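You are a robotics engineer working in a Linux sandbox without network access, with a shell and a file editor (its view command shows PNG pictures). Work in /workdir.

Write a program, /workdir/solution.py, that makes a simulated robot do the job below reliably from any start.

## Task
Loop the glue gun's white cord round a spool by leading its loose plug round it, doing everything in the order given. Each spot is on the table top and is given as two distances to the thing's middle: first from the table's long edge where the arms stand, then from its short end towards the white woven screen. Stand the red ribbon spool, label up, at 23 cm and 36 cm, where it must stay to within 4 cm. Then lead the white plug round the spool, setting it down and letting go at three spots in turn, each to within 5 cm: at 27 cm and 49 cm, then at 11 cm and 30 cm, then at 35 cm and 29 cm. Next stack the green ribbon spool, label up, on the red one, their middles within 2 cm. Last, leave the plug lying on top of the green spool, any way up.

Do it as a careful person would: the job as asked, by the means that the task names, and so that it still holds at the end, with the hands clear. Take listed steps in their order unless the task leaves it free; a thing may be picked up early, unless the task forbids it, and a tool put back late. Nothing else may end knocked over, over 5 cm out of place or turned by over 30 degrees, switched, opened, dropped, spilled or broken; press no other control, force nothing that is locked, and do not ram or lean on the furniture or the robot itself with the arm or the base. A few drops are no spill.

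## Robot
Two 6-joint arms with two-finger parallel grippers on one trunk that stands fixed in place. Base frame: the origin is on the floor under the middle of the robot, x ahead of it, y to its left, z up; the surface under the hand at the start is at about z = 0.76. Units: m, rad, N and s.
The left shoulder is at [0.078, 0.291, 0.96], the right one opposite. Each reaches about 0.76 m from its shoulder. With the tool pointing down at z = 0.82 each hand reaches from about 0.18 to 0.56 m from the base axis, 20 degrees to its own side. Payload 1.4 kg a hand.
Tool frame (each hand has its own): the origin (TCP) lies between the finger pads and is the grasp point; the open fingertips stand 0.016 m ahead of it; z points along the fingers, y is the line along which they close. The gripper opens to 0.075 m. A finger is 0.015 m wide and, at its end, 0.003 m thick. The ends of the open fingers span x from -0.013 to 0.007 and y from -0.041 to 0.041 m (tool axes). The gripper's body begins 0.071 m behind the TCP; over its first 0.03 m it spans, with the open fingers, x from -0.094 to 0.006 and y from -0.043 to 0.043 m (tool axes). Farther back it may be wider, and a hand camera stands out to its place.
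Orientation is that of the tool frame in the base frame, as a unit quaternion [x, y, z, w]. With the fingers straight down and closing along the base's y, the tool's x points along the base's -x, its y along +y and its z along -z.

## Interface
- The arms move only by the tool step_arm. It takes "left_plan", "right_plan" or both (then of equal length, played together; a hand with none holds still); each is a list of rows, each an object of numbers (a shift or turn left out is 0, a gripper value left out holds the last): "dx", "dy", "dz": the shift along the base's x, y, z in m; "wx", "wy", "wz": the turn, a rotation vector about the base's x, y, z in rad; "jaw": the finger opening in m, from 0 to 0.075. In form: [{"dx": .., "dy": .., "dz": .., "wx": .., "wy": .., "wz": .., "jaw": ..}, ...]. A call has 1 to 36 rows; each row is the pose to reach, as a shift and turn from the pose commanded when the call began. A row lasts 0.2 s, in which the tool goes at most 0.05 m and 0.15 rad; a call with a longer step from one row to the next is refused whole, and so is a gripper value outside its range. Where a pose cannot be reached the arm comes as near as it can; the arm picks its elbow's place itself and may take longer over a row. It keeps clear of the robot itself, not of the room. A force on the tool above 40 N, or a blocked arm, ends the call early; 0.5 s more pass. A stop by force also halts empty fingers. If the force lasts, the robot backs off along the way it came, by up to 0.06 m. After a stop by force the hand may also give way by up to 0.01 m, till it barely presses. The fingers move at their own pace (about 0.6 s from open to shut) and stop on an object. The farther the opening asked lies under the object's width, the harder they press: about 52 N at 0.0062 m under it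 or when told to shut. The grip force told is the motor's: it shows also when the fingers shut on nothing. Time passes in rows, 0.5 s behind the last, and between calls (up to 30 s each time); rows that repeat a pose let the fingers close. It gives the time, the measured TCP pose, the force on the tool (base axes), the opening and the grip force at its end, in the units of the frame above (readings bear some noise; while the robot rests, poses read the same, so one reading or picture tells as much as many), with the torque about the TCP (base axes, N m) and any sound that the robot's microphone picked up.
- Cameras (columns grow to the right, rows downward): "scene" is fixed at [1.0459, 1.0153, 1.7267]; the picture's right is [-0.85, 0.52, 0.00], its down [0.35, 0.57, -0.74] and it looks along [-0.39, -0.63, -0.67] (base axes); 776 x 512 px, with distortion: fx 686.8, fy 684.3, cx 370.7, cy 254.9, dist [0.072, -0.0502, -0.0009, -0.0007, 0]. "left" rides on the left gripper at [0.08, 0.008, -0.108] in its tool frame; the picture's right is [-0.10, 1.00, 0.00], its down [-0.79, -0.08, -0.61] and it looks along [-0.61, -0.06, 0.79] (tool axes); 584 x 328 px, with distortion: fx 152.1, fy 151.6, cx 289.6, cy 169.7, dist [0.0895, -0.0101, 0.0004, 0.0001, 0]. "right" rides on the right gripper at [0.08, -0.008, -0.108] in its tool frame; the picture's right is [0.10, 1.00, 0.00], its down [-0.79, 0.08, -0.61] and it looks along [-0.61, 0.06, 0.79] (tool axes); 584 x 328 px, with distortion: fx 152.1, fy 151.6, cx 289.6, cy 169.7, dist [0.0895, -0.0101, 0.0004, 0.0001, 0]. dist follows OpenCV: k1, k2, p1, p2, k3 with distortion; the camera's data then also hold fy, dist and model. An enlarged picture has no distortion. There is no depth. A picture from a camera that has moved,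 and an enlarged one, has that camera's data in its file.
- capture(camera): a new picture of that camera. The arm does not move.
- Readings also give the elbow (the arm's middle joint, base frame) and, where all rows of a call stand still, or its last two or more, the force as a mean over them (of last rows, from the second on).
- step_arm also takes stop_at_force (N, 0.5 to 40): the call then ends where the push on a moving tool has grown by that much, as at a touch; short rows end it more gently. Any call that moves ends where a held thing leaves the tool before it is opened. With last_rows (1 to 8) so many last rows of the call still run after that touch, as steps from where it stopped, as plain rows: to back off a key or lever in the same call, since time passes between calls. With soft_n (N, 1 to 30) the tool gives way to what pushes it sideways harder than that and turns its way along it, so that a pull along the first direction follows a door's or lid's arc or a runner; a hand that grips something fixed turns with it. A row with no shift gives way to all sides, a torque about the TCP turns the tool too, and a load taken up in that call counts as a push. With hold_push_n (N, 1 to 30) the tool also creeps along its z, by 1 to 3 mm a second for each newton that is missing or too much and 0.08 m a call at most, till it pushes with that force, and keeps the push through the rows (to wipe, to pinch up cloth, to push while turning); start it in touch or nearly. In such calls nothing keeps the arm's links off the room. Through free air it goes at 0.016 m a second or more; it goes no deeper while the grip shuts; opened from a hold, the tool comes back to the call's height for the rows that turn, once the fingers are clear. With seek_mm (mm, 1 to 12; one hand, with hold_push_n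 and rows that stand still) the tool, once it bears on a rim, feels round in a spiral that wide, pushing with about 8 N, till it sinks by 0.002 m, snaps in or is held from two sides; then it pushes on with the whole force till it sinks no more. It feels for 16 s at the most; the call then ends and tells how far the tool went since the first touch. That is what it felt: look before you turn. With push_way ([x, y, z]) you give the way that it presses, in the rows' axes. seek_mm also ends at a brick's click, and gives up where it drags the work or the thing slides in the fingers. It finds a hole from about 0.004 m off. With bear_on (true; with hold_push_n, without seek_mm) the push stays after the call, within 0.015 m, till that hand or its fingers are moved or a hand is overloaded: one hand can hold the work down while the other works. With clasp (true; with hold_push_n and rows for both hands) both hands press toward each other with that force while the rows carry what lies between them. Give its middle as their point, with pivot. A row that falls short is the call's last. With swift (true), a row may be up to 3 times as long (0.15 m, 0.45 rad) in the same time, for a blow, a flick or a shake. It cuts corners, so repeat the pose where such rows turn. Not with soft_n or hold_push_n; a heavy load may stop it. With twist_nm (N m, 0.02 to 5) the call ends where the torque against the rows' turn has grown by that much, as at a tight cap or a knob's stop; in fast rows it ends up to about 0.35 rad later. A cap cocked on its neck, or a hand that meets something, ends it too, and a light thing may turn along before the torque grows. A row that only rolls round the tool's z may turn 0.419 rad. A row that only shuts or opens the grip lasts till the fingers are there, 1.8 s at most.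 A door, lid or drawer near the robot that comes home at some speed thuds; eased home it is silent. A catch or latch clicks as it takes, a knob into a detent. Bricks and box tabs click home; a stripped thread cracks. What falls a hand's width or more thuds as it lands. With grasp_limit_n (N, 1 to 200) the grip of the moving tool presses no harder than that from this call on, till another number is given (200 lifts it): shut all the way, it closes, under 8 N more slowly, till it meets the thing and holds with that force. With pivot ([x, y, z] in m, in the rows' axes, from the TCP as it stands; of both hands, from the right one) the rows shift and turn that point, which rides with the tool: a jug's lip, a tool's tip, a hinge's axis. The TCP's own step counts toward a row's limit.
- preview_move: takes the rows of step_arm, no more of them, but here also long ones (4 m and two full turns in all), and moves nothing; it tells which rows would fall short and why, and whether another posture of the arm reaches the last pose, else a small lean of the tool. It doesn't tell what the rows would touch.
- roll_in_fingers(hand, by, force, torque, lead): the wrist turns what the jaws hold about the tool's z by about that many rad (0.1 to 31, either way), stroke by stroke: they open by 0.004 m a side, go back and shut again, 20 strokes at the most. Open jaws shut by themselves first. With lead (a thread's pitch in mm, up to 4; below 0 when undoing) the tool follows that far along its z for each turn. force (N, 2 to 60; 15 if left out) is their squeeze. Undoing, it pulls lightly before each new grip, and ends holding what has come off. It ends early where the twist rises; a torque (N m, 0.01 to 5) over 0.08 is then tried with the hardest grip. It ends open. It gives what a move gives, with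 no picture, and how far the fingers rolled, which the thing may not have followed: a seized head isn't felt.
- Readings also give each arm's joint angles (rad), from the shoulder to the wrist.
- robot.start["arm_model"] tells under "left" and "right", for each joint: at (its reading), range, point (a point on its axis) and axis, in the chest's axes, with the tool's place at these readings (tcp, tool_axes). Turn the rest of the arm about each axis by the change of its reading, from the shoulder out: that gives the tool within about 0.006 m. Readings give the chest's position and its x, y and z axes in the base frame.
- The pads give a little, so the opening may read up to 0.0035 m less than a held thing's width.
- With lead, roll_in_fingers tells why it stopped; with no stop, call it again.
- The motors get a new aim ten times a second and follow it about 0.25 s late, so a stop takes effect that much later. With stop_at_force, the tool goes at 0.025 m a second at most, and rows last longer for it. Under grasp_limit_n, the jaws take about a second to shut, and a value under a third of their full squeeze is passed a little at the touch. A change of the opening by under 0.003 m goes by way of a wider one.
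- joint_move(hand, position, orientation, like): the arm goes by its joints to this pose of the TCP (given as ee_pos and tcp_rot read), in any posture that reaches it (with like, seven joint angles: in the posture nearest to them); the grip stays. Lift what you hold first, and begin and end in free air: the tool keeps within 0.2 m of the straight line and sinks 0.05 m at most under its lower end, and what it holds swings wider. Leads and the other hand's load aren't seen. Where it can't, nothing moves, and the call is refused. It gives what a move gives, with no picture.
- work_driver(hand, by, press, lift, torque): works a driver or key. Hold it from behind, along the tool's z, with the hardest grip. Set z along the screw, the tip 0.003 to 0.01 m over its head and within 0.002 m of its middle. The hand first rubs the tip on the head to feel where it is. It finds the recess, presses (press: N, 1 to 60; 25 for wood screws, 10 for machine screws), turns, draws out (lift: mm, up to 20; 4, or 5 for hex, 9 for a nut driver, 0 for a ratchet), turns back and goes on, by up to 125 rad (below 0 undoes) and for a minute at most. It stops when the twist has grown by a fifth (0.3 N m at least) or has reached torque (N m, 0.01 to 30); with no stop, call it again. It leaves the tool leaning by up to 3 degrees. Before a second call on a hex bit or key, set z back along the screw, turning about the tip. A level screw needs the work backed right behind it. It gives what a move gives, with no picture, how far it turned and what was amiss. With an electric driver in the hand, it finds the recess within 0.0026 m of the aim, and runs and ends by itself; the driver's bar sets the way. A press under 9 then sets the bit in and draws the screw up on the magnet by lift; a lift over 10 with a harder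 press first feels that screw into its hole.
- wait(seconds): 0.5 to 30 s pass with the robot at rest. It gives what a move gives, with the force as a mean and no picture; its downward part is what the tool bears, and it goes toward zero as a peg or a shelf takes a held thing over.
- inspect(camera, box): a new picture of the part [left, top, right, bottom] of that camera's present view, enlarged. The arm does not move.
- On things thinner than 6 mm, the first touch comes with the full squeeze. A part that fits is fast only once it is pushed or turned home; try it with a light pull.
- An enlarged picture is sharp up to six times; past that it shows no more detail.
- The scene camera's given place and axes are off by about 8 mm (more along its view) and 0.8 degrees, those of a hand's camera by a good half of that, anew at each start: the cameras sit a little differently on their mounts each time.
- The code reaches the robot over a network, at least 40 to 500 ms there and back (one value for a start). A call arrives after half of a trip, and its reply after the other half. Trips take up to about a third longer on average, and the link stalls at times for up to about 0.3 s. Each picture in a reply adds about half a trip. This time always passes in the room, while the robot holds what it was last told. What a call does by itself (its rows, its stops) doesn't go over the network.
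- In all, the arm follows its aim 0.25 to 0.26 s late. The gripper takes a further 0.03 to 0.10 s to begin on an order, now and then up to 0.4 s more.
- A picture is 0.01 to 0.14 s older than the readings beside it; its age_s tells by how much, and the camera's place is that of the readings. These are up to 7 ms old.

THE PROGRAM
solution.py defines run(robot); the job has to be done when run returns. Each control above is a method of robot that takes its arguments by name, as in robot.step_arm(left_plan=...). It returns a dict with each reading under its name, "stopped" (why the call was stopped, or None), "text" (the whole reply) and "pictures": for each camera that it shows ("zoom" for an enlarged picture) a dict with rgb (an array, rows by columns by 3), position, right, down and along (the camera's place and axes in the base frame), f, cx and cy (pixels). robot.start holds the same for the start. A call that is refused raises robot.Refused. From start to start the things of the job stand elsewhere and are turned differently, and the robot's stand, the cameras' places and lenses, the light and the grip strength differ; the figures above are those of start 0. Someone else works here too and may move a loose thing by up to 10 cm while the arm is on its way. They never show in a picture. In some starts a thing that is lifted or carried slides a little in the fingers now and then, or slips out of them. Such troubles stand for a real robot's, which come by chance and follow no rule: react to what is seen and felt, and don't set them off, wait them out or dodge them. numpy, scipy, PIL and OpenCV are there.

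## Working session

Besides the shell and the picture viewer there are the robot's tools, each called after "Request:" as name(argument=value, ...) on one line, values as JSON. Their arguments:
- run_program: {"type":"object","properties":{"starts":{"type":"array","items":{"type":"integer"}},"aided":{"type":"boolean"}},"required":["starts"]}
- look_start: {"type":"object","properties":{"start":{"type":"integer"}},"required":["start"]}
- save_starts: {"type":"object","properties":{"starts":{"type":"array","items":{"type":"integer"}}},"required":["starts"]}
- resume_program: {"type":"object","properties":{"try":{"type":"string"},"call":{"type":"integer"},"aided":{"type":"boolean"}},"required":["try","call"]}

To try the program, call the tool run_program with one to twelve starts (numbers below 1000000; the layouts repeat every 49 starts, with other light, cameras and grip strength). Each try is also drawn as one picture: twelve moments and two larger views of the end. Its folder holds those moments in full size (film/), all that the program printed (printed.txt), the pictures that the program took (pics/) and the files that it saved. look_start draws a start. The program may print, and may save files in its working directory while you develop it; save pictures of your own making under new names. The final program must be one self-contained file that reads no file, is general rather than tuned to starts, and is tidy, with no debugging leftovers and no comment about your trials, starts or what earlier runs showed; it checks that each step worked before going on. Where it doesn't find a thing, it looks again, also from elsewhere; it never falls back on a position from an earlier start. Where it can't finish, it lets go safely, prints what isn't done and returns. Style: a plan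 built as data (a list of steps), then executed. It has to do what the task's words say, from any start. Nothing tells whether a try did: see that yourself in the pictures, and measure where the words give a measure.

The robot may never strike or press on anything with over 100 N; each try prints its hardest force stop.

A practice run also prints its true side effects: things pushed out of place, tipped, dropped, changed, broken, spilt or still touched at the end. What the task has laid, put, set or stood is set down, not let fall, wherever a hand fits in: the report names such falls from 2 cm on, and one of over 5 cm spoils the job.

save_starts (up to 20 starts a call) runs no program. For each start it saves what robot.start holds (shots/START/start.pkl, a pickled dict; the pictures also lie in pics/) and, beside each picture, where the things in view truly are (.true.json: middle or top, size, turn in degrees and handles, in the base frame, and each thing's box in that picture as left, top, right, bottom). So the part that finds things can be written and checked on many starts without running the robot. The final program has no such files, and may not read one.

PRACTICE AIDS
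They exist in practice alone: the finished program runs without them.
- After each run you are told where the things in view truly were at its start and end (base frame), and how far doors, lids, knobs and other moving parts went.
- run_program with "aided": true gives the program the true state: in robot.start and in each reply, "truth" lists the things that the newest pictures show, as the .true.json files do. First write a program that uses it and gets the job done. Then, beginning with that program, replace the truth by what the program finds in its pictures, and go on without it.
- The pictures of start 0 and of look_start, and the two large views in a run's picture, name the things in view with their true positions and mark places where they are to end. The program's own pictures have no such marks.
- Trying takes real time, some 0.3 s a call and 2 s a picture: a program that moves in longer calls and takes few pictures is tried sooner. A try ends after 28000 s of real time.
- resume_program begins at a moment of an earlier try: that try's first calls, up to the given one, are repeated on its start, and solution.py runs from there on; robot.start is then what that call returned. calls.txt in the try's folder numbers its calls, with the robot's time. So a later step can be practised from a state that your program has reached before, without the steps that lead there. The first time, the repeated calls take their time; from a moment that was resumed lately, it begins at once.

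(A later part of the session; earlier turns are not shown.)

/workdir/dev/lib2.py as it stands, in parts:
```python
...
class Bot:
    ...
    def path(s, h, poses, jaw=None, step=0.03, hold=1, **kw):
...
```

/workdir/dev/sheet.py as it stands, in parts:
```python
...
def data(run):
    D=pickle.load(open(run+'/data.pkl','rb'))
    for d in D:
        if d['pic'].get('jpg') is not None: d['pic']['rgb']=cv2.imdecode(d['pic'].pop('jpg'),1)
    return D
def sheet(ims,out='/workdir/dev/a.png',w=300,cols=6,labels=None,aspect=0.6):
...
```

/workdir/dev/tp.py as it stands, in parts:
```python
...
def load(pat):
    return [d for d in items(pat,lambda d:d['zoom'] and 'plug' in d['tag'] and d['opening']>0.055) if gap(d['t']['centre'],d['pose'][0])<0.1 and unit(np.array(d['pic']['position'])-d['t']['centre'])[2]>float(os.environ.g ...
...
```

Request:
run_program(starts=[37,22,18,0,39,46,48,4,10,43,12,13], aided=true)

```text
start 37: the program ran to its end; ended at 310 s after 133 calls; force stops 0; side effects: none; picture: runs/021_start37/film.png
truly, at the start (base frame, m): ribbon spool middle [0.514, -0.05, 0.777], turned -114.0 degrees; craft table far end top [0.55, 0.28, 0.76], turned 0.0 degrees; glue gun plug middle [0.549, 0.037, 0.78], turned 92.0 degrees; craft table top [0.66, -0.45, 0.76], turned 0.0 degrees; ribbon spool middle [0.273, -0.145, 0.777], turned -137.0 degrees; small wooden block middle [0.25, -0.28, 0.765], turned 0.0 degrees; small wooden block middle [0.33, -0.28, 0.765], turned 0.0 degrees; small wooden block middle [0.41, -0.28, 0.765], turned 0.0 degrees; craft adhesive tube middle [0.52, -0.18, 0.771], turned 90.0 degrees; candle holder middle [0.318, -0.456, 0.822], turned 0.0 degrees; small wooden block middle [0.45,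 -0.36, 0.765], turned 0.0 degrees; adhesive tube cap middle [0.582, -0.18, 0.779], turned 90.0 degrees; wooden plaque middle [0.55, -0.28, 0.767], turned 0.0 degrees; round glass plate middle [0.32, -0.46, 0.762], turned 0.0 degrees
truly, at the end (base frame, m): ribbon spool middle [0.438, 0.127, 0.777], turned -90.0 degrees; craft table far end top [0.55, 0.28, 0.76], turned 0.0 degrees; glue gun plug middle [0.465, 0.013, 0.78], turned 88.0 degrees; craft table top [0.66, -0.45, 0.76], turned 0.0 degrees; ribbon spool middle [0.441, 0.414, 0.777], turned -54.0 degrees; craft adhesive tube middle [0.52, -0.18, 0.771], turned 90.0 degrees; adhesive tube cap middle [0.582, -0.18, 0.779], turned 90.0 degrees; wooden slat middle [0.723, -0.08, 0.773], turned 90.0 degrees; small wooden block middle [0.41, -0.28, 0.765], turned 0.0 degrees; wooden plaque middle [0.55, -0.28, 0.767], turned 0.0 degrees; small wooden block middle [0.33, -0.28, 0.765], turned 0.0 degrees; small wooden block middle [0.45, -0.36, 0.765], turned 0.0 degrees; small wooden block middle [0.25, -0.28, 0.765], turned 0.0 degrees; glue gun stand middle [0.802, 0.063, 0.778], turned to -0.0 degrees (shut 0.0, open 120.0); glue gun cord middle [0.791, 0.094, 0.72]; sanding block middle [0.698, -0.335, 0.775], turned 64.0 degrees
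truly, parts that move: glue gun stand turns from 0 (shut) to 120 (open) degrees: -0 at the start, -0 to -0 on the way, -0 at the end; glue gun trigger turns from 0 (shut) to 20 (open) degrees: -0 at the start, -0 to -0 on the way, -0 at the end; loaded glue stick slides from 0 (shut) to 134 (open) mm: 0 at the start, 0 to 0 on the way, 0 at the end

start 22: the program ran to its end; ended at 274 s after 113 calls; force stops 0; side effects: none; picture: runs/021_start22/film.png
truly, at the start (base frame, m): ribbon spool middle [0.491, -0.063, 0.777], turned 71.0 degrees; craft table far end top [0.5, 0.23, 0.76], turned 0.0 degrees; glue gun plug middle [0.577, -0.016, 0.78], turned 112.0 degrees; craft table top [0.61, -0.5, 0.76], turned 0.0 degrees; ribbon spool middle [0.311, -0.229, 0.777], turned 146.0 degrees; craft adhesive tube middle [0.47, -0.23, 0.771], turned 90.0 degrees; small wooden block middle [0.28, -0.33, 0.765], turned 0.0 degrees; small wooden block middle [0.36, -0.33, 0.765], turned 0.0 degrees; adhesive tube cap middle [0.532, -0.23, 0.779], turned 90.0 degrees; small wooden block middle [0.2, -0.33, 0.765], turned 0.0 degrees; wooden plaque middle [0.5, -0.33, 0.767], turned 0.0 degrees; small wooden block middle [0.4, -0.41, 0.765], turned 0.0 degrees; wooden slat middle [0.673, -0.13, 0.773], turned 90.0 degrees; candle holder middle [0.268, -0.506, 0.822], turned 0.0 degrees; round glass plate middle [0.27, -0.51, 0.762], turned 0.0 degrees; square base board middle [0.495, -0.47, 0.766], turned 0.0 degrees
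truly, at the end (base frame, m): ribbon spool middle [0.383, 0.075, 0.777], turned 93.0 degrees; craft table far end top [0.5, 0.23, 0.76], turned 0.0 degrees; glue gun plug middle [0.596, -0.013, 0.78], turned 106.0 degrees; craft table top [0.61, -0.5, 0.76], turned 0.0 degrees; ribbon spool middle [0.405, 0.373, 0.777], turned -140.0 degrees; wooden slat middle [0.673, -0.13, 0.773], turned 90.0 degrees; glue gun stand middle [0.752, 0.013, 0.778], turned to -0.0 degrees (shut 0.0, open 120.0); hot glue gun middle [0.771, 0.081, 0.792], turned 74.0 degrees; glue gun trigger middle [0.773, 0.086, 0.812], turned to -0.0 degrees (shut 0.0, open 20.0); adhesive tube cap middle [0.532, -0.23, 0.779], turned 90.0 degrees; craft adhesive tube middle [0.47, -0.23, 0.771], turned 90.0 degrees; loaded glue stick middle [0.783, 0.12, 0.918], slid to 0.0 (shut 0.0, open 0.134); glue gun cord middle [0.79, 0.01, 0.696]; wooden plaque middle [0.5, -0.33, 0.767], turned 0.0 degrees; sanding block middle [0.648, -0.385, 0.775], turned 64.0 degrees; small wooden block middle [0.36, -0.33, 0.765], turned 0.0 degrees
truly, parts that move: glue gun stand turns from 0 (shut) to 120 (open) degrees: -0 at the start, -0 to -0 on the way, -0 at the end; glue gun trigger turns from 0 (shut) to 20 (open) degrees: -0 at the start, -0 to -0 on the way, -0 at the end; loaded glue stick slides from 0 (shut) to 134 (open) mm: 0 at the start, 0 to 0 on the way, 0 at the end

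start 18: the program ran to its end; ended at 651 s after 400 calls; force stops 0; side effects: none; picture: runs/021_start18/film.png
truly, at the start (base frame, m): ribbon spool middle [0.459, -0.041, 0.777], turned -6.0 degrees; craft table far end top [0.5, 0.23, 0.76], turned 0.0 degrees; glue gun plug middle [0.551, -0.002, 0.78], turned 128.0 degrees; craft table top [0.61, -0.5, 0.76], turned 0.0 degrees; ribbon spool middle [0.211, -0.061, 0.777], turned -19.0 degrees; candle holder middle [0.268, -0.506, 0.822], turned 0.0 degrees; round glass plate middle [0.27, -0.51, 0.762], turned 0.0 degrees; small wooden block middle [0.28, -0.33, 0.765], turned 0.0 degrees; small wooden block middle [0.4, -0.41, 0.765], turned 0.0 degrees; small wooden block middle [0.2, -0.33, 0.765], turned 0.0 degrees; small wooden block middle [0.36, -0.33, 0.765], turned 0.0 degrees; square base board middle [0.495, -0.47, 0.766], turned 0.0 degrees; wooden plaque middle [0.5, -0.33, 0.767], turned 0.0 degrees; paint brush middle [0.512, -0.6, 0.767], turned -17.0 degrees; craft adhesive tube middle [0.47, -0.23, 0.771], turned 90.0 degrees; stir stick middle [0.488, -0.678, 0.761], turned 14.0 degrees
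truly, at the end (base frame, m): ribbon spool middle [0.339, 0.165, 0.777], turned 9.0 degrees; craft table far end top [0.5, 0.23, 0.76], turned 0.0 degrees; glue gun plug middle [0.46, 0.15, 0.774], turned 89.0 degrees; ribbon spool middle [0.398, 0.164, 0.795], turned -65.0 degrees; candle holder middle [0.268, -0.506, 0.822], turned 0.0 degrees; round glass plate middle [0.27, -0.51, 0.762], turned 0.0 degrees; small wooden block middle [0.2, -0.33, 0.765], turned 0.0 degrees; small wooden block middle [0.28, -0.33, 0.765], turned 0.0 degrees; small wooden block middle [0.36, -0.33, 0.765], turned 0.0 degrees; small wooden block middle [0.4, -0.41, 0.765], turned 0.0 degrees; square base board middle [0.495, -0.47, 0.766], turned 0.0 degrees; wooden plaque middle [0.5, -0.33, 0.767], turned 0.0 degrees; craft adhesive tube middle [0.47, -0.23, 0.771], turned 90.0 degrees; paint brush middle [0.512, -0.6, 0.767], turned -17.0 degrees; stir stick middle [0.488, -0.678, 0.761], turned 14.0 degrees; wooden slat middle [0.236, -0.82, 0.773], turned 90.0 degrees
truly, parts that move: glue gun stand turns from 0 (shut) to 120 (open) degrees: -0 at the start, -0 to -0 on the way, -0 at the end; glue gun trigger turns from 0 (shut) to 20 (open) degrees: -0 at the start, -0 to -0 on the way, -0 at the end; loaded glue stick slides from 0 (shut) to 134 (open) mm: 0 at the start, 0 to 0 on the way, 0 at the end; glue gun switch slides from 0 (shut) to 9 (open) mm: 9 at the start, 9 to 9 on the way, 9 at the end

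start 0: the program ran to its end; ended at 561 s after 334 calls; force stops 0; side effects: none; picture: runs/021_start0/film.png
truly, at the start (base frame, m): ribbon spool middle [0.499, -0.042, 0.777], turned 89.0 degrees; craft table far end top [0.55, 0.23, 0.76], turned 0.0 degrees; glue gun plug middle [0.61, -0.019, 0.78], turned 156.0 degrees; craft table top [0.66, -0.5, 0.76], turned 0.0 degrees; ribbon spool middle [0.334, -0.108, 0.777], turned 39.0 degrees; small wooden block middle [0.33, -0.33, 0.765], turned 0.0 degrees; craft adhesive tube middle [0.52, -0.23, 0.771], turned 90.0 degrees; small wooden block middle [0.25, -0.33, 0.765], turned 0.0 degrees; small wooden block middle [0.41, -0.33, 0.765], turned 0.0 degrees; adhesive tube cap middle [0.582, -0.23, 0.779], turned 90.0 degrees; wooden plaque middle [0.55, -0.33, 0.767], turned 0.0 degrees; small wooden block middle [0.45, -0.41, 0.765], turned 0.0 degrees; candle holder middle [0.318, -0.506, 0.822], turned 0.0 degrees; round glass plate middle [0.32, -0.51, 0.762], turned 0.0 degrees; wooden slat middle [0.723, -0.13, 0.773], turned 90.0 degrees
truly, at the end (base frame, m): ribbon spool middle [0.448, 0.119, 0.777], turned 92.0 degrees; craft table far end top [0.55, 0.23, 0.76], turned 0.0 degrees; glue gun plug middle [0.436, 0.081, 0.84], turned 159.0 degrees; craft table top [0.66, -0.5, 0.76], turned 0.0 degrees; ribbon spool middle [0.45, 0.106, 0.811], turned 66.0 degrees; candle holder middle [0.318, -0.506, 0.822], turned 0.0 degrees; small wooden block middle [0.25, -0.33, 0.765], turned 0.0 degrees; round glass plate middle [0.32, -0.51, 0.762], turned 0.0 degrees; small wooden block middle [0.33, -0.33, 0.765], turned 0.0 degrees; small wooden block middle [0.41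, -0.33, 0.765], turned 0.0 degrees; small wooden block middle [0.45, -0.41, 0.765], turned 0.0 degrees; square base board middle [0.545, -0.47, 0.766], turned 0.0 degrees; wooden plaque middle [0.55, -0.33, 0.767], turned 0.0 degrees; craft adhesive tube middle [0.52, -0.23, 0.771], turned 90.0 degrees; wooden slat middle [0.237, -0.82, 0.773], turned 90.0 degrees; paint brush middle [0.562, -0.6, 0.767], turned -17.0 degrees
truly, parts that move: glue gun stand turns from 0 (shut) to 120 (open) degrees: -0 at the start, -0 to -0 on the way, -0 at the end; glue gun trigger turns from 0 (shut) to 20 (open) degrees: -0 at the start, -0 to -0 on the way, -0 at the end; loaded glue stick slides from 0 (shut) to 134 (open) mm: 0 at the start, 0 to 0 on the way, 0 at the end; glue gun switch slides from 0 (shut) to 9 (open) mm: 9 at the start, 9 to 9 on the way, 9 at the end

start 39: the program ran to its end; ended at 44 s after 49 calls; force stops 0; side effects: none; picture: runs/021_start39/film.png
truly, at the start (base frame, m): ribbon spool middle [0.497, -0.1, 0.777], turned 95.0 degrees; craft table far end top [0.6, 0.28, 0.76], turned 0.0 degrees; glue gun plug middle [0.611, 0.042, 0.78], turned 162.0 degrees; craft table top [0.71, -0.45, 0.76], turned 0.0 degrees; ribbon spool middle [0.355, -0.124, 0.777], turned 172.0 degrees; candle holder middle [0.368, -0.456, 0.822], turned 0.0 degrees; round glass plate middle [0.37, -0.46, 0.762], turned 0.0 degrees; small wooden block middle [0.3, -0.28, 0.765], turned 0.0 degrees; small wooden block middle [0.38, -0.28, 0.765], turned 0.0 degrees; small wooden block middle [0.5, -0.36, 0.765], turned 0.0 degrees; small wooden block middle [0.46, -0.28, 0.765], turned 0.0 degrees; wooden slat middle [0.287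, -0.77, 0.773], turned 90.0 degrees; wooden slat middle [0.336, -0.77, 0.773], turned 90.0 degrees; square base board middle [0.595, -0.42, 0.766], turned 0.0 degrees; wooden slat middle [0.387, -0.77, 0.773], turned 90.0 degrees; paint brush middle [0.612, -0.55, 0.767], turned -17.0 degrees
truly, at the end (base frame, m): ribbon spool middle [0.497, -0.1, 0.777], turned 95.0 degrees; craft table far end top [0.6, 0.28, 0.76], turned 0.0 degrees; glue gun plug middle [0.611, 0.042, 0.78], turned 162.0 degrees; craft table top [0.71, -0.45, 0.76], turned 0.0 degrees; ribbon spool middle [0.355, -0.124, 0.777], turned 172.0 degrees; small wooden block middle [0.38, -0.28, 0.765], turned 0.0 degrees; small wooden block middle [0.3, -0.28, 0.765], turned 0.0 degrees; small wooden block middle [0.46, -0.28, 0.765], turned 0.0 degrees; candle holder middle [0.368, -0.456, 0.822], turned 0.0 degrees; craft adhesive tube middle [0.57, -0.18, 0.771], turned 90.0 degrees; round glass plate middle [0.37, -0.46, 0.762], turned 0.0 degrees; small wooden block middle [0.5, -0.36, 0.765], turned 0.0 degrees; adhesive tube cap middle [0.632, -0.18, 0.779], turned 90.0 degrees; wooden plaque middle [0.6, -0.28, 0.767], turned 0.0 degrees; square base board middle [0.595, -0.42, 0.766], turned 0.0 degrees; wooden slat middle [0.287, -0.77, 0.773], turned 90.0 degrees

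start 46: the program ran to its end; ended at 16 s after 28 calls; force stops 0; side effects: none; picture: runs/021_start46/film.png
truly, at the start (base frame, m): ribbon spool middle [0.454, -0.065, 0.777], turned 169.0 degrees; craft table far end top [0.55, 0.23, 0.76], turned 0.0 degrees; glue gun plug middle [0.539, -0.005, 0.78], turned -172.0 degrees; craft table top [0.66, -0.5, 0.76], turned 0.0 degrees; ribbon spool middle [0.369, -0.222, 0.777], turned 136.0 degrees; small wooden block middle [0.25, -0.33, 0.765], turned 0.0 degrees; small wooden block middle [0.33, -0.33, 0.765], turned 0.0 degrees; small wooden block middle [0.41, -0.33, 0.765], turned 0.0 degrees; craft adhesive tube middle [0.52, -0.23, 0.771], turned 90.0 degrees; adhesive tube cap middle [0.582, -0.23, 0.779], turned 90.0 degrees; small wooden block middle [0.45, -0.41, 0.765], turned 0.0 degrees; candle holder middle [0.318, -0.506, 0.822], turned 0.0 degrees; wooden plaque middle [0.55, -0.33, 0.767], turned 0.0 degrees; round glass plate middle [0.32, -0.51, 0.762], turned 0.0 degrees
truly, at the end (base frame, m): ribbon spool middle [0.454, -0.065, 0.777], turned 169.0 degrees; glue gun plug middle [0.539, -0.005, 0.78], turned -172.0 degrees; craft table top [0.66, -0.5, 0.76], turned 0.0 degrees; ribbon spool middle [0.369, -0.222, 0.777], turned 136.0 degrees; small wooden block middle [0.33, -0.33, 0.765], turned 0.0 degrees; small wooden block middle [0.41, -0.33, 0.765], turned 0.0 degrees; small wooden block middle [0.25, -0.33, 0.765], turned 0.0 degrees; craft adhesive tube middle [0.52, -0.23, 0.771], turned 90.0 degrees; candle holder middle [0.318, -0.506, 0.822], turned 0.0 degrees; small wooden block middle [0.45, -0.41, 0.765], turned 0.0 degrees; wooden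 plaque middle [0.55, -0.33, 0.767], turned 0.0 degrees; adhesive tube cap middle [0.582, -0.23, 0.779], turned 90.0 degrees; round glass plate middle [0.32, -0.51, 0.762], turned 0.0 degrees; square base board middle [0.545, -0.47, 0.766], turned 0.0 degrees; sanding block middle [0.698, -0.385, 0.775], turned 64.0 degrees; wooden slat middle [0.723, -0.13, 0.773], turned 90.0 degrees

start 48: the program ran to its end; ended at 513 s after 302 calls; force stops 0; side effects: none; picture: runs/021_start48/film.png
truly, at the start (base frame, m): ribbon spool middle [0.502, -0.005, 0.777], turned -158.0 degrees; craft table far end top [0.55, 0.28, 0.76], turned 0.0 degrees; glue gun plug middle [0.646, 0.033, 0.78], turned -146.0 degrees; craft table top [0.66, -0.45, 0.76], turned 0.0 degrees; ribbon spool middle [0.299, -0.159, 0.777], turned -121.0 degrees; small wooden block middle [0.33, -0.28, 0.765], turned 0.0 degrees; small wooden block middle [0.25, -0.28, 0.765], turned 0.0 degrees; small wooden block middle [0.41, -0.28, 0.765], turned 0.0 degrees; craft adhesive tube middle [0.52, -0.18, 0.771], turned 90.0 degrees; adhesive tube cap middle [0.582, -0.18, 0.779], turned 90.0 degrees; small wooden block middle [0.45, -0.36, 0.765], turned 0.0 degrees; wooden plaque middle [0.55, -0.28, 0.767], turned 0.0 degrees; candle holder middle [0.318, -0.456, 0.822], turned 0.0 degrees; round glass plate middle [0.32, -0.46, 0.762], turned 0.0 degrees; square base board middle [0.545, -0.42, 0.766], turned 0.0 degrees; wooden slat middle [0.723, -0.08, 0.773], turned 90.0 degrees
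truly, at the end (base frame, m): ribbon spool middle [0.455, 0.133, 0.777], turned -142.0 degrees; craft table far end top [0.55, 0.28, 0.76], turned 0.0 degrees; glue gun plug middle [0.467, 0.123, 0.844], turned -154.0 degrees; craft table top [0.66, -0.45, 0.76], turned 0.0 degrees; ribbon spool middle [0.457, 0.129, 0.811], turned -83.0 degrees; candle holder middle [0.318, -0.456, 0.822], turned 0.0 degrees; round glass plate middle [0.32, -0.46, 0.762], turned 0.0 degrees; small wooden block middle [0.25, -0.28, 0.765], turned 0.0 degrees; small wooden block middle [0.33, -0.28, 0.765], turned 0.0 degrees; small wooden block middle [0.45, -0.36, 0.765], turned 0.0 degrees; small wooden block middle [0.41, -0.28, 0.765], turned 0.0 degrees; wooden slat middle [0.237, -0.77, 0.773], turned 90.0 degrees; wooden slat middle [0.286, -0.77, 0.773], turned 90.0 degrees; square base board middle [0.545, -0.42, 0.766], turned 0.0 degrees; wooden slat middle [0.337, -0.77, 0.773], turned 90.0 degrees; paint brush middle [0.562, -0.55, 0.767], turned -17.0 degrees
truly, parts that move: glue gun stand turns from 0 (shut) to 120 (open) degrees: -0 at the start, -0 to -0 on the way, -0 at the end; glue gun trigger turns from 0 (shut) to 20 (open) degrees: -0 at the start, -0 to -0 on the way, -0 at the end; loaded glue stick slides from 0 (shut) to 134 (open) mm: 0 at the start, 0 to 0 on the way, 0 at the end; glue gun switch slides from 0 (shut) to 9 (open) mm: 9 at the start, 9 to 9 on the way, 9 at the end

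start 4: the program ran to its end; ended at 604 s after 387 calls; force stops 0; side effects: none; picture: runs/021_start4/film.png
truly, at the start (base frame, m): ribbon spool middle [0.446, -0.085, 0.777], turned 168.0 degrees; craft table far end top [0.55, 0.23, 0.76], turned 0.0 degrees; glue gun plug middle [0.58, -0.019, 0.78], turned -122.0 degrees; craft table top [0.66, -0.5, 0.76], turned 0.0 degrees; ribbon spool middle [0.296, -0.237, 0.777], turned -157.0 degrees; small wooden block middle [0.33, -0.33, 0.765], turned 0.0 degrees; small wooden block middle [0.41, -0.33, 0.765], turned 0.0 degrees; small wooden block middle [0.25, -0.33, 0.765], turned 0.0 degrees; craft adhesive tube middle [0.52, -0.23, 0.771], turned 90.0 degrees; small wooden block middle [0.45, -0.41, 0.765], turned 0.0 degrees; adhesive tube cap middle [0.582, -0.23, 0.779], turned 90.0 degrees; wooden plaque middle [0.55, -0.33, 0.767], turned 0.0 degrees; candle holder middle [0.318, -0.506, 0.822], turned 0.0 degrees; round glass plate middle [0.32, -0.51, 0.762], turned 0.0 degrees; square base board middle [0.545, -0.47, 0.766], turned 0.0 degrees; wooden slat middle [0.723, -0.13, 0.773], turned 90.0 degrees
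truly, at the end (base frame, m): ribbon spool middle [0.432, 0.116, 0.777], turned 170.0 degrees; craft table far end top [0.55, 0.23, 0.76], turned 0.0 degrees; glue gun plug middle [0.506, 0.087, 0.846], turned -117.0 degrees; craft table top [0.66, -0.5, 0.76], turned 0.0 degrees; ribbon spool middle [0.495, 0.092, 0.795], turned -109.0 degrees; candle holder middle [0.318, -0.506, 0.822], turned 0.0 degrees; round glass plate middle [0.32, -0.51, 0.762], turned 0.0 degrees; small wooden block middle [0.25, -0.33, 0.765], turned 0.0 degrees; small wooden block middle [0.33, -0.33, 0.765], turned 0.0 degrees; small wooden block middle [0.41, -0.33, 0.765], turned 0.0 degrees; small wooden block middle [0.45, -0.41, 0.765], turned 0.0 degrees; square base board middle [0.545, -0.47, 0.766], turned 0.0 degrees; wooden plaque middle [0.55, -0.33, 0.767], turned 0.0 degrees; wooden slat middle [0.237, -0.82, 0.773], turned 90.0 degrees; wooden slat middle [0.286, -0.82, 0.773], turned 90.0 degrees; wooden slat middle [0.337, -0.82, 0.773], turned 90.0 degrees
truly, parts that move: glue gun stand turns from 0 (shut) to 120 (open) degrees: -0 at the start, -0 to -0 on the way, -0 at the end; glue gun trigger turns from 0 (shut) to 20 (open) degrees: -0 at the start, -0 to -0 on the way, -0 at the end; loaded glue stick slides from 0 (shut) to 134 (open) mm: 0 at the start, 0 to 0 on the way, 0 at the end; glue gun switch slides from 0 (shut) to 9 (open) mm: 9 at the start, 9 to 9 on the way, 9 at the end

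start 10: the program ran to its end; ended at 567 s after 286 calls; force stops 0; side effects: none; picture: runs/021_start10/film.png
truly, at the start (base frame, m): ribbon spool middle [0.467, -0.124, 0.777], turned 130.0 degrees; craft table far end top [0.5, 0.18, 0.76], turned 0.0 degrees; glue gun plug middle [0.614, -0.102, 0.78], turned -78.0 degrees; craft table top [0.61, -0.55, 0.76], turned 0.0 degrees; ribbon spool middle [0.331, -0.146, 0.777], turned 69.0 degrees; craft adhesive tube middle [0.47, -0.28, 0.771], turned 90.0 degrees; small wooden block middle [0.36, -0.38, 0.765], turned 0.0 degrees; small wooden block middle [0.28, -0.38, 0.765], turned 0.0 degrees; adhesive tube cap middle [0.532, -0.28, 0.779], turned 90.0 degrees; small wooden block middle [0.2, -0.38, 0.765], turned 0.0 degrees; wooden plaque middle [0.5, -0.38, 0.767], turned 0.0 degrees; small wooden block middle [0.4, -0.46, 0.765], turned 0.0 degrees; candle holder middle [0.268, -0.556, 0.822], turned 0.0 degrees; wooden slat middle [0.673, -0.18, 0.773], turned 90.0 degrees; square base board middle [0.495, -0.52, 0.766], turned 0.0 degrees; round glass plate middle [0.27, -0.56, 0.762], turned 0.0 degrees
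truly, at the end (base frame, m): ribbon spool middle [0.382, 0.061, 0.777], turned 157.0 degrees; craft table far end top [0.5, 0.18, 0.76], turned 0.0 degrees; glue gun plug middle [0.4, 0.036, 0.856], turned 53.0 degrees; craft table top [0.61, -0.55, 0.76], turned 0.0 degrees; ribbon spool middle [0.377, 0.062, 0.811], turned 97.0 degrees; candle holder middle [0.268, -0.556, 0.822], turned 0.0 degrees; small wooden block middle [0.2, -0.38, 0.765], turned 0.0 degrees; small wooden block middle [0.28, -0.38, 0.765], turned 0.0 degrees; round glass plate middle [0.27, -0.56, 0.762], turned 0.0 degrees; small wooden block middle [0.36, -0.38, 0.765], turned 0.0 degrees; small wooden block middle [0.4, -0.46, 0.765], turned 0.0 degrees; square base board middle [0.495, -0.52, 0.766], turned 0.0 degrees; wooden plaque middle [0.5, -0.38, 0.767], turned 0.0 degrees; craft adhesive tube middle [0.47, -0.28, 0.771], turned 90.0 degrees; adhesive tube cap middle [0.532, -0.28, 0.779], turned 90.0 degrees; paint brush middle [0.512, -0.65, 0.767], turned -17.0 degrees
truly, parts that move: loaded glue stick slides from 0 (shut) to 134 (open) mm: 0 at the start, 0 to 0 on the way, 0 at the end; front screen wing turns from 0 (shut) to 80 (open) degrees: 0 at the start, 0 to 0 on the way, 0 at the end; glue gun stand turns from 0 (shut) to 120 (open) degrees: -0 at the start, -0 to -0 on the way, -0 at the end; glue gun trigger turns from 0 (shut) to 20 (open) degrees: -0 at the start, -0 to -0 on the way, -0 at the end; glue gun switch slides from 0 (shut) to 9 (open) mm: 9 at the start, 9 to 9 on the way, 9 at the end

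start 43: the program ran to its end; ended at 620 s after 276 calls; force stops 2, the hardest at 45 N; side effects: none; picture: runs/021_start43/film.png
truly, at the start (base frame, m): ribbon spool middle [0.513, -0.094, 0.777], turned 46.0 degrees; craft table far end top [0.55, 0.23, 0.76], turned 0.0 degrees; glue gun plug middle [0.675, -0.026, 0.78], turned -41.0 degrees; craft table top [0.66, -0.5, 0.76], turned 0.0 degrees; ribbon spool middle [0.292, -0.176, 0.777], turned -105.0 degrees; small wooden block middle [0.33, -0.33, 0.765], turned 0.0 degrees; small wooden block middle [0.25, -0.33, 0.765], turned 0.0 degrees; small wooden block middle [0.41, -0.33, 0.765], turned 0.0 degrees; craft adhesive tube middle [0.52, -0.23, 0.771], turned 90.0 degrees; adhesive tube cap middle [0.582, -0.23, 0.779], turned 90.0 degrees; small wooden block middle [0.45, -0.41, 0.765], turned 0.0 degrees; wooden plaque middle [0.55, -0.33, 0.767], turned 0.0 degrees; candle holder middle [0.318, -0.506, 0.822], turned 0.0 degrees; round glass plate middle [0.32, -0.51, 0.762], turned 0.0 degrees
truly, at the end (base frame, m): ribbon spool middle [0.432, 0.086, 0.777], turned 66.0 degrees; craft table far end top [0.55, 0.23, 0.76], turned 0.0 degrees; glue gun plug middle [0.675, -0.026, 0.78], turned -41.0 degrees; craft table top [0.66, -0.5, 0.76], turned 0.0 degrees; ribbon spool middle [0.437, 0.365, 0.777], turned -31.0 degrees; small wooden block middle [0.252, -0.33, 0.765], turned -1.0 degrees; small wooden block middle [0.33, -0.33, 0.765], turned 0.0 degrees; small wooden block middle [0.41, -0.33, 0.765], turned 0.0 degrees; candle holder middle [0.318, -0.506, 0.822], turned 0.0 degrees; round glass plate middle [0.32, -0.51, 0.762], turned 0.0 degrees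; small wooden block middle [0.45, -0.41, 0.765], turned 0.0 degrees; craft adhesive tube middle [0.52, -0.23, 0.771], turned 90.0 degrees; wooden plaque middle [0.55, -0.33, 0.767], turned 0.0 degrees; square base board middle [0.545, -0.47, 0.766], turned 0.0 degrees; adhesive tube cap middle [0.582, -0.23, 0.779], turned 90.0 degrees
truly, parts that move: glue gun stand turns from 0 (shut) to 120 (open) degrees: -0 at the start, -0 to -0 on the way, -0 at the end; glue gun trigger turns from 0 (shut) to 20 (open) degrees: -0 at the start, -0 to -0 on the way, -0 at the end

start 12: the program ran to its end; ended at 52 s after 36 calls; force stops 0; side effects: none; picture: runs/021_start12/film.png
truly, at the start (base frame, m): ribbon spool middle [0.472, -0.045, 0.777], turned -101.0 degrees; craft table far end top [0.55, 0.23, 0.76], turned 0.0 degrees; glue gun plug middle [0.641, -0.007, 0.78], turned -8.0 degrees; craft table top [0.66, -0.5, 0.76], turned 0.0 degrees; ribbon spool middle [0.34, -0.15, 0.777], turned -117.0 degrees; small wooden block middle [0.33, -0.33, 0.765], turned 0.0 degrees; small wooden block middle [0.25, -0.33, 0.765], turned 0.0 degrees; small wooden block middle [0.41, -0.33, 0.765], turned 0.0 degrees; craft adhesive tube middle [0.52, -0.23, 0.771], turned 90.0 degrees; adhesive tube cap middle [0.582, -0.23, 0.779], turned 90.0 degrees; small wooden block middle [0.45, -0.41, 0.765], turned 0.0 degrees; wooden plaque middle [0.55, -0.33, 0.767], turned 0.0 degrees; candle holder middle [0.318, -0.506, 0.822], turned 0.0 degrees; round glass plate middle [0.32, -0.51, 0.762], turned 0.0 degrees
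truly, at the end (base frame, m): ribbon spool middle [0.472, -0.045, 0.777], turned -101.0 degrees; craft table far end top [0.55, 0.23, 0.76], turned 0.0 degrees; glue gun plug middle [0.641, -0.007, 0.78], turned -8.0 degrees; craft table top [0.66, -0.5, 0.76], turned 0.0 degrees; ribbon spool middle [0.34, -0.15, 0.777], turned -117.0 degrees; small wooden block middle [0.33, -0.33, 0.765], turned 0.0 degrees; small wooden block middle [0.41, -0.33, 0.765], turned 0.0 degrees; craft adhesive tube middle [0.52, -0.23, 0.771], turned 90.0 degrees; candle holder middle [0.318, -0.506, 0.822], turned 0.0 degrees; small wooden block middle [0.25, -0.33, 0.765], turned 0.0 degrees; adhesive tube cap middle [0.582, -0.23, 0.779], turned 90.0 degrees; round glass plate middle [0.32, -0.51, 0.762], turned 0.0 degrees; wooden plaque middle [0.55, -0.33, 0.767], turned 0.0 degrees; small wooden block middle [0.45, -0.41, 0.765], turned 0.0 degrees; square base board middle [0.545, -0.47, 0.766], turned 0.0 degrees; wooden slat middle [0.723, -0.13, 0.773], turned 90.0 degrees

start 13: the program ran to its end; ended at 409 s after 200 calls; force stops 0; side effects: none; picture: runs/021_start13/film.png
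truly, at the start (base frame, m): ribbon spool middle [0.535, -0.181, 0.777], turned 155.0 degrees; craft table far end top [0.55, 0.18, 0.76], turned 0.0 degrees; glue gun plug middle [0.6, -0.055, 0.78], turned 53.0 degrees; craft table top [0.66, -0.55, 0.76], turned 0.0 degrees; ribbon spool middle [0.257, -0.219, 0.777], turned 45.0 degrees; candle holder middle [0.318, -0.556, 0.822], turned 0.0 degrees; round glass plate middle [0.32, -0.56, 0.762], turned 0.0 degrees; small wooden block middle [0.25, -0.38, 0.765], turned 0.0 degrees; small wooden block middle [0.33, -0.38, 0.765], turned 0.0 degrees; small wooden block middle [0.41, -0.38, 0.765], turned 0.0 degrees; small wooden block middle [0.45, -0.46, 0.765], turned 0.0 degrees; square base board middle [0.545, -0.52, 0.766], turned 0.0 degrees; wooden plaque middle [0.55, -0.38, 0.767], turned 0.0 degrees; craft adhesive tube middle [0.52, -0.28, 0.771], turned 90.0 degrees; paint brush middle [0.562, -0.65, 0.767], turned -17.0 degrees; wooden slat middle [0.237, -0.87, 0.773], turned 90.0 degrees
truly, at the end (base frame, m): ribbon spool middle [0.433, 0.034, 0.777], turned -174.0 degrees; craft table far end top [0.55, 0.18, 0.76], turned 0.0 degrees; glue gun plug middle [0.433, 0.038, 0.845], turned 12.0 degrees; craft table top [0.66, -0.55, 0.76], turned 0.0 degrees; ribbon spool middle [0.433, 0.033, 0.811], turned 79.0 degrees; candle holder middle [0.318, -0.556, 0.822], turned 0.0 degrees; small wooden block middle [0.25, -0.38, 0.765], turned 0.0 degrees; small wooden block middle [0.33, -0.38, 0.765], turned 0.0 degrees; round glass plate middle [0.32, -0.56, 0.762], turned 0.0 degrees; small wooden block middle [0.41, -0.38, 0.765], turned 0.0 degrees; small wooden block middle [0.45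, -0.46, 0.765], turned 0.0 degrees; square base board middle [0.545, -0.52, 0.766], turned 0.0 degrees; front screen wing middle [-0.006, 0.762, 0.847], turned to 0.0 degrees (shut 0.0, open 80.0); wooden plaque middle [0.55, -0.38, 0.767], turned 0.0 degrees; craft adhesive tube middle [0.52, -0.28, 0.771], turned 90.0 degrees
truly, parts that move: front screen wing turns from 0 (shut) to 80 (open) degrees: 0 at the start, 0 to 0 on the way, 0 at the end; glue gun stand turns from 0 (shut) to 120 (open) degrees: -0 at the start, -0 to -0 on the way, -0 at the end; glue gun trigger turns from 0 (shut) to 20 (open) degrees: -0 at the start, -0 to -0 on the way, -0 at the end; loaded glue stick slides from 0 (shut) to 134 (open) mm: 0 at the start, 0 to 0 on the way, 0 at the end; glue gun switch slides from 0 (shut) to 9 (open) mm: 9 at the start, 9 to 9 on the way, 9 at the end
```

```bash
cd /workdir && for s in 37 22 18 0 39 46 48 4 10 43 12 13; do echo "$s: $(grep -h 'UNFIN\|CRASH\|RESULT\|^low\|^natural\|^hook\|^turn' runs/021_start$s/log.txt | cut -c1-70 | tr '\n' ';')"; done; for s in 46 39 12; do echo == $s; cut -c1-170 runs/021_start$s/log.txt | head -14; done
```

```text
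37: hook -178.2315;UNFINISHED the plug would not stay at its spot;
22: hook -168.2973;UNFINISHED the plug would not stay at its spot;
18: hook -142.8023;natural -127.2971;low2 True;low3 False;turn 39.2989;RESULT False;
0: hook -113.4131;natural -97.863;low2 True;low3 False;turn 42.9829;RESULT True;
39: UNFINISHED the green spool would not stand in its place;
46: UNFINISHED the green spool would not stand in its place;
48: hook -58.9176;natural -31.9696;low2 True;low3 False;turn 7.2266;RESULT True;
4: hook -26.463;natural -17.9395;low2 True;low3 False;turn 11.942;RESULT True;
10: hook 10.4253;natural 20.4838;low2 False;low3 False;turn 8.4972;RESULT True;
43: hook 84.1115;UNFINISHED the plug would not stay at its spot;
12: UNFINISHED the green spool would not stand in its place;
13: hook 145.0679;natural 129.3621;low2 False;low3 False;turn 18.5089;RESULT True;
== 46
origin [0.43 0.09 0.76]
PLAN green left 36.6693
PLAN green left 36.6693
PLAN green left 36.6693
PLAN green left 36.6693
PLAN green left 36.6693
PLAN green left 36.6693
UNFINISHED the green spool would not stand in its place
== 39
origin [0.48 0.14 0.76]
PLAN green left 16.0428
spool green (array([ 0.3627, -0.1187,  0.7913]), np.float32(1.1499906))
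PLAN green left 20.6265
spool green (array([ 0.365 , -0.1178,  0.7917]), np.float32(1.1046654))
PLAN green left 18.3346
spool green (array([ 0.3634, -0.1167,  0.7913]), np.float32(1.1938552))
PLAN green left 20.6265
spool green (array([ 0.365 , -0.1171,  0.7916]), np.float32(1.135484))
PLAN green left 18.3346
spool green (array([ 0.3634, -0.1167,  0.7912]), np.float32(1.2084037))
PLAN green left 20.6265
spool green (array([ 0.3645, -0.1171,  0.7916]), np.float32(1.1493939))
UNFINISHED the green spool would not stand in its place
== 12
origin [0.43 0.09 0.76]
PLAN green left 20.6265
spool green (array([ 0.3389, -0.152 ,  0.7965]), np.float32(1.4213094))
PLAN green left 20.6265
spool green (array([ 0.3373, -0.1487,  0.7952]), np.float32(1.1805208))
PLAN green left 20.6265
spool green (array([ 0.3396, -0.1513,  0.7975]), np.float32(1.4153452))
PLAN green left 20.6265
spool green (array([ 0.338 , -0.1487,  0.7963]), np.float32(1.1642079))
PLAN green left 20.6265
spool green (array([ 0.3403, -0.1513,  0.7975]), np.float32(1.4117701))
PLAN green left 20.6265
spool green (array([ 0.3387, -0.148 ,  0.7963]), np.float32(1.1631442))
UNFINISHED the green spool would not stand in its place
```

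```bash
cd /workdir && cat > /tmp/c.py <<'EOF'
import pickle,sys,numpy as np
for s in sys.argv[1:]:
    D=pickle.load(open(f'/workdir/runs/021_start{s}/data.pkl','rb'))
    print(s)
    for d in D[:9]:
        print(' ',d['n'],d['cam'],d['zoom'],d['tag'],None if d['pose'] is None else d['pose'][0].round(3),[t['centre'] for t in d['truth'] if t['name']=='ribbon spool'][:2])
EOF
python3 /tmp/c.py 46 12; sed -n 1,25p dev/sheet.py
```

```text
46
  1 scene False to_stack/search_spool None [[0.454, -0.065, 0.777], [0.369, -0.222, 0.777]]
  2 scene False to_stack/search_spool None [[0.454, -0.065, 0.777], [0.369, -0.222, 0.777]]
  7 left True see_spool/look [ 0.368 -0.217  0.854] [[0.454, -0.065, 0.777], [0.369, -0.222, 0.777]]
  8 left False see_spool/see_spool [ 0.368 -0.217  0.854] [[0.454, -0.065, 0.777], [0.369, -0.222, 0.777]]
  9 scene False bring_spool/search_spool None [[0.454, -0.065, 0.777], [0.369, -0.222, 0.777]]
  11 left True see_spool/look [ 0.368 -0.217  0.853] [[0.454, -0.065, 0.777], [0.369, -0.222, 0.777]]
  12 left False see_spool/see_spool [ 0.368 -0.217  0.853] [[0.454, -0.065, 0.777], [0.369, -0.222, 0.777]]
  13 scene False bring_spool/search_spool None [[0.454, -0.065, 0.777], [0.369, -0.222, 0.777]]
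  15 left True see_spool/look [ 0.368 -0.217  0.853] [[0.454, -0.065, 0.777], [0.369, -0.222, 0.777]]
12
  1 scene False to_stack/search_spool None [[0.472, -0.045, 0.777], [0.34, -0.15, 0.777]]
  2 scene False to_stack/search_spool None [[0.472, -0.045, 0.777], [0.34, -0.15, 0.777]]
  7 left True see_spool/look [ 0.408 -0.104  0.847] [[0.472, -0.045, 0.777], [0.34, -0.15, 0.777]]
  8 left True see_spool/look [ 0.408 -0.104  0.847] [[0.472, -0.045, 0.777], [0.34, -0.15, 0.777]]
  11 left True see_spool/look [ 0.339 -0.153  0.849] [[0.472, -0.045, 0.777], [0.34, -0.15, 0.777]]
  13 left True see_spool/look [ 0.337 -0.15   0.825] [[0.472, -0.045, 0.777], [0.34, -0.15, 0.777]]
  14 left False see_spool/see_spool [ 0.337 -0.15   0.825] [[0.472, -0.045, 0.777], [0.34, -0.15, 0.777]]
  15 scene False bring_spool/search_spool None [[0.472, -0.045, 0.777], [0.34, -0.15, 0.777]]
  18 left True see_spool/look [ 0.405 -0.101  0.84 ] [[0.472, -0.045, 0.777], [0.34, -0.15, 0.777]]
import sys,pickle,cv2,numpy as np
def data(run):
    D=pickle.load(open(run+'/data.pkl','rb'))
    for d in D:
        if d['pic'].get('jpg') is not None: d['pic']['rgb']=cv2.imdecode(d['pic'].pop('jpg'),1)
    return D
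def sheet(ims,out='/workdir/dev/a.png',w=300,cols=6,labels=None,aspect=0.6):
    o=[]
    for i,im in enumerate(ims):
        if im.ndim==2: im=np.dstack([im]*3)
        im=np.clip(im,0,255).astype(np.uint8)
        h=int(w*aspect); s=min(w/im.shape[1],h/im.shape[0])
        im=cv2.resize(np.ascontiguousarray(im[:,:,::-1]),(int(im.shape[1]*s),int(im.shape[0]*s)),interpolation=cv2.INTER_AREA)
        im=np.pad(im,((0,h-im.shape[0]),(0,w-im.shape[1]),(0,0)))
        cv2.putText(im,str(labels[i] if labels else i),(3,14),0,0.45,(255,0,255),1); o.append(im)
    while len(o)%cols: o.append(o[0]*0)
    cv2.imwrite(out,np.vstack([np.hstack(o[i:i+cols]) for i in range(0,len(o),cols)]))
if __name__=='__main__':
    D=data(sys.argv[1])
    idx=[i for i,d in enumerate(D) if len(sys.argv)<3 or eval(sys.argv[2])]
    w=int(sys.argv[3]) if len(sys.argv)>3 else 300
    sheet([D[i]['pic']['rgb'] for i in idx],w=w,cols=1800//w,labels=[f"{i} c{D[i]['n']} {D[i]['cam']} {D[i]['tag']}" for i in idx])
```

```bash
cd /workdir && cat > dev/pk.py <<'EOF'
"""pk.py 021_46:2,3 021_12:5,6 -> sheet of recorded pictures"""
import sys; sys.path.insert(0,'/workdir/dev')
from sheet import *
ims=[];L=[]
for a in sys.argv[1:]:
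    r,k=a.split(':'); D=data('/workdir/runs/'+r.replace('_','_start'))
    for i in map(int,k.split(',')): ims.append(D[i]['pic']['rgb']); L.append(f'{r} {i}')
n=min(len(ims),3 if len(ims)<7 else 4); sheet(ims,w=1400//max(n,3),cols=n,labels=L,aspect=0.58)
EOF
python3 dev/pk.py 021_46:2,3 021_12:4,5,6 021_39:3
```

```text
(no output)
```

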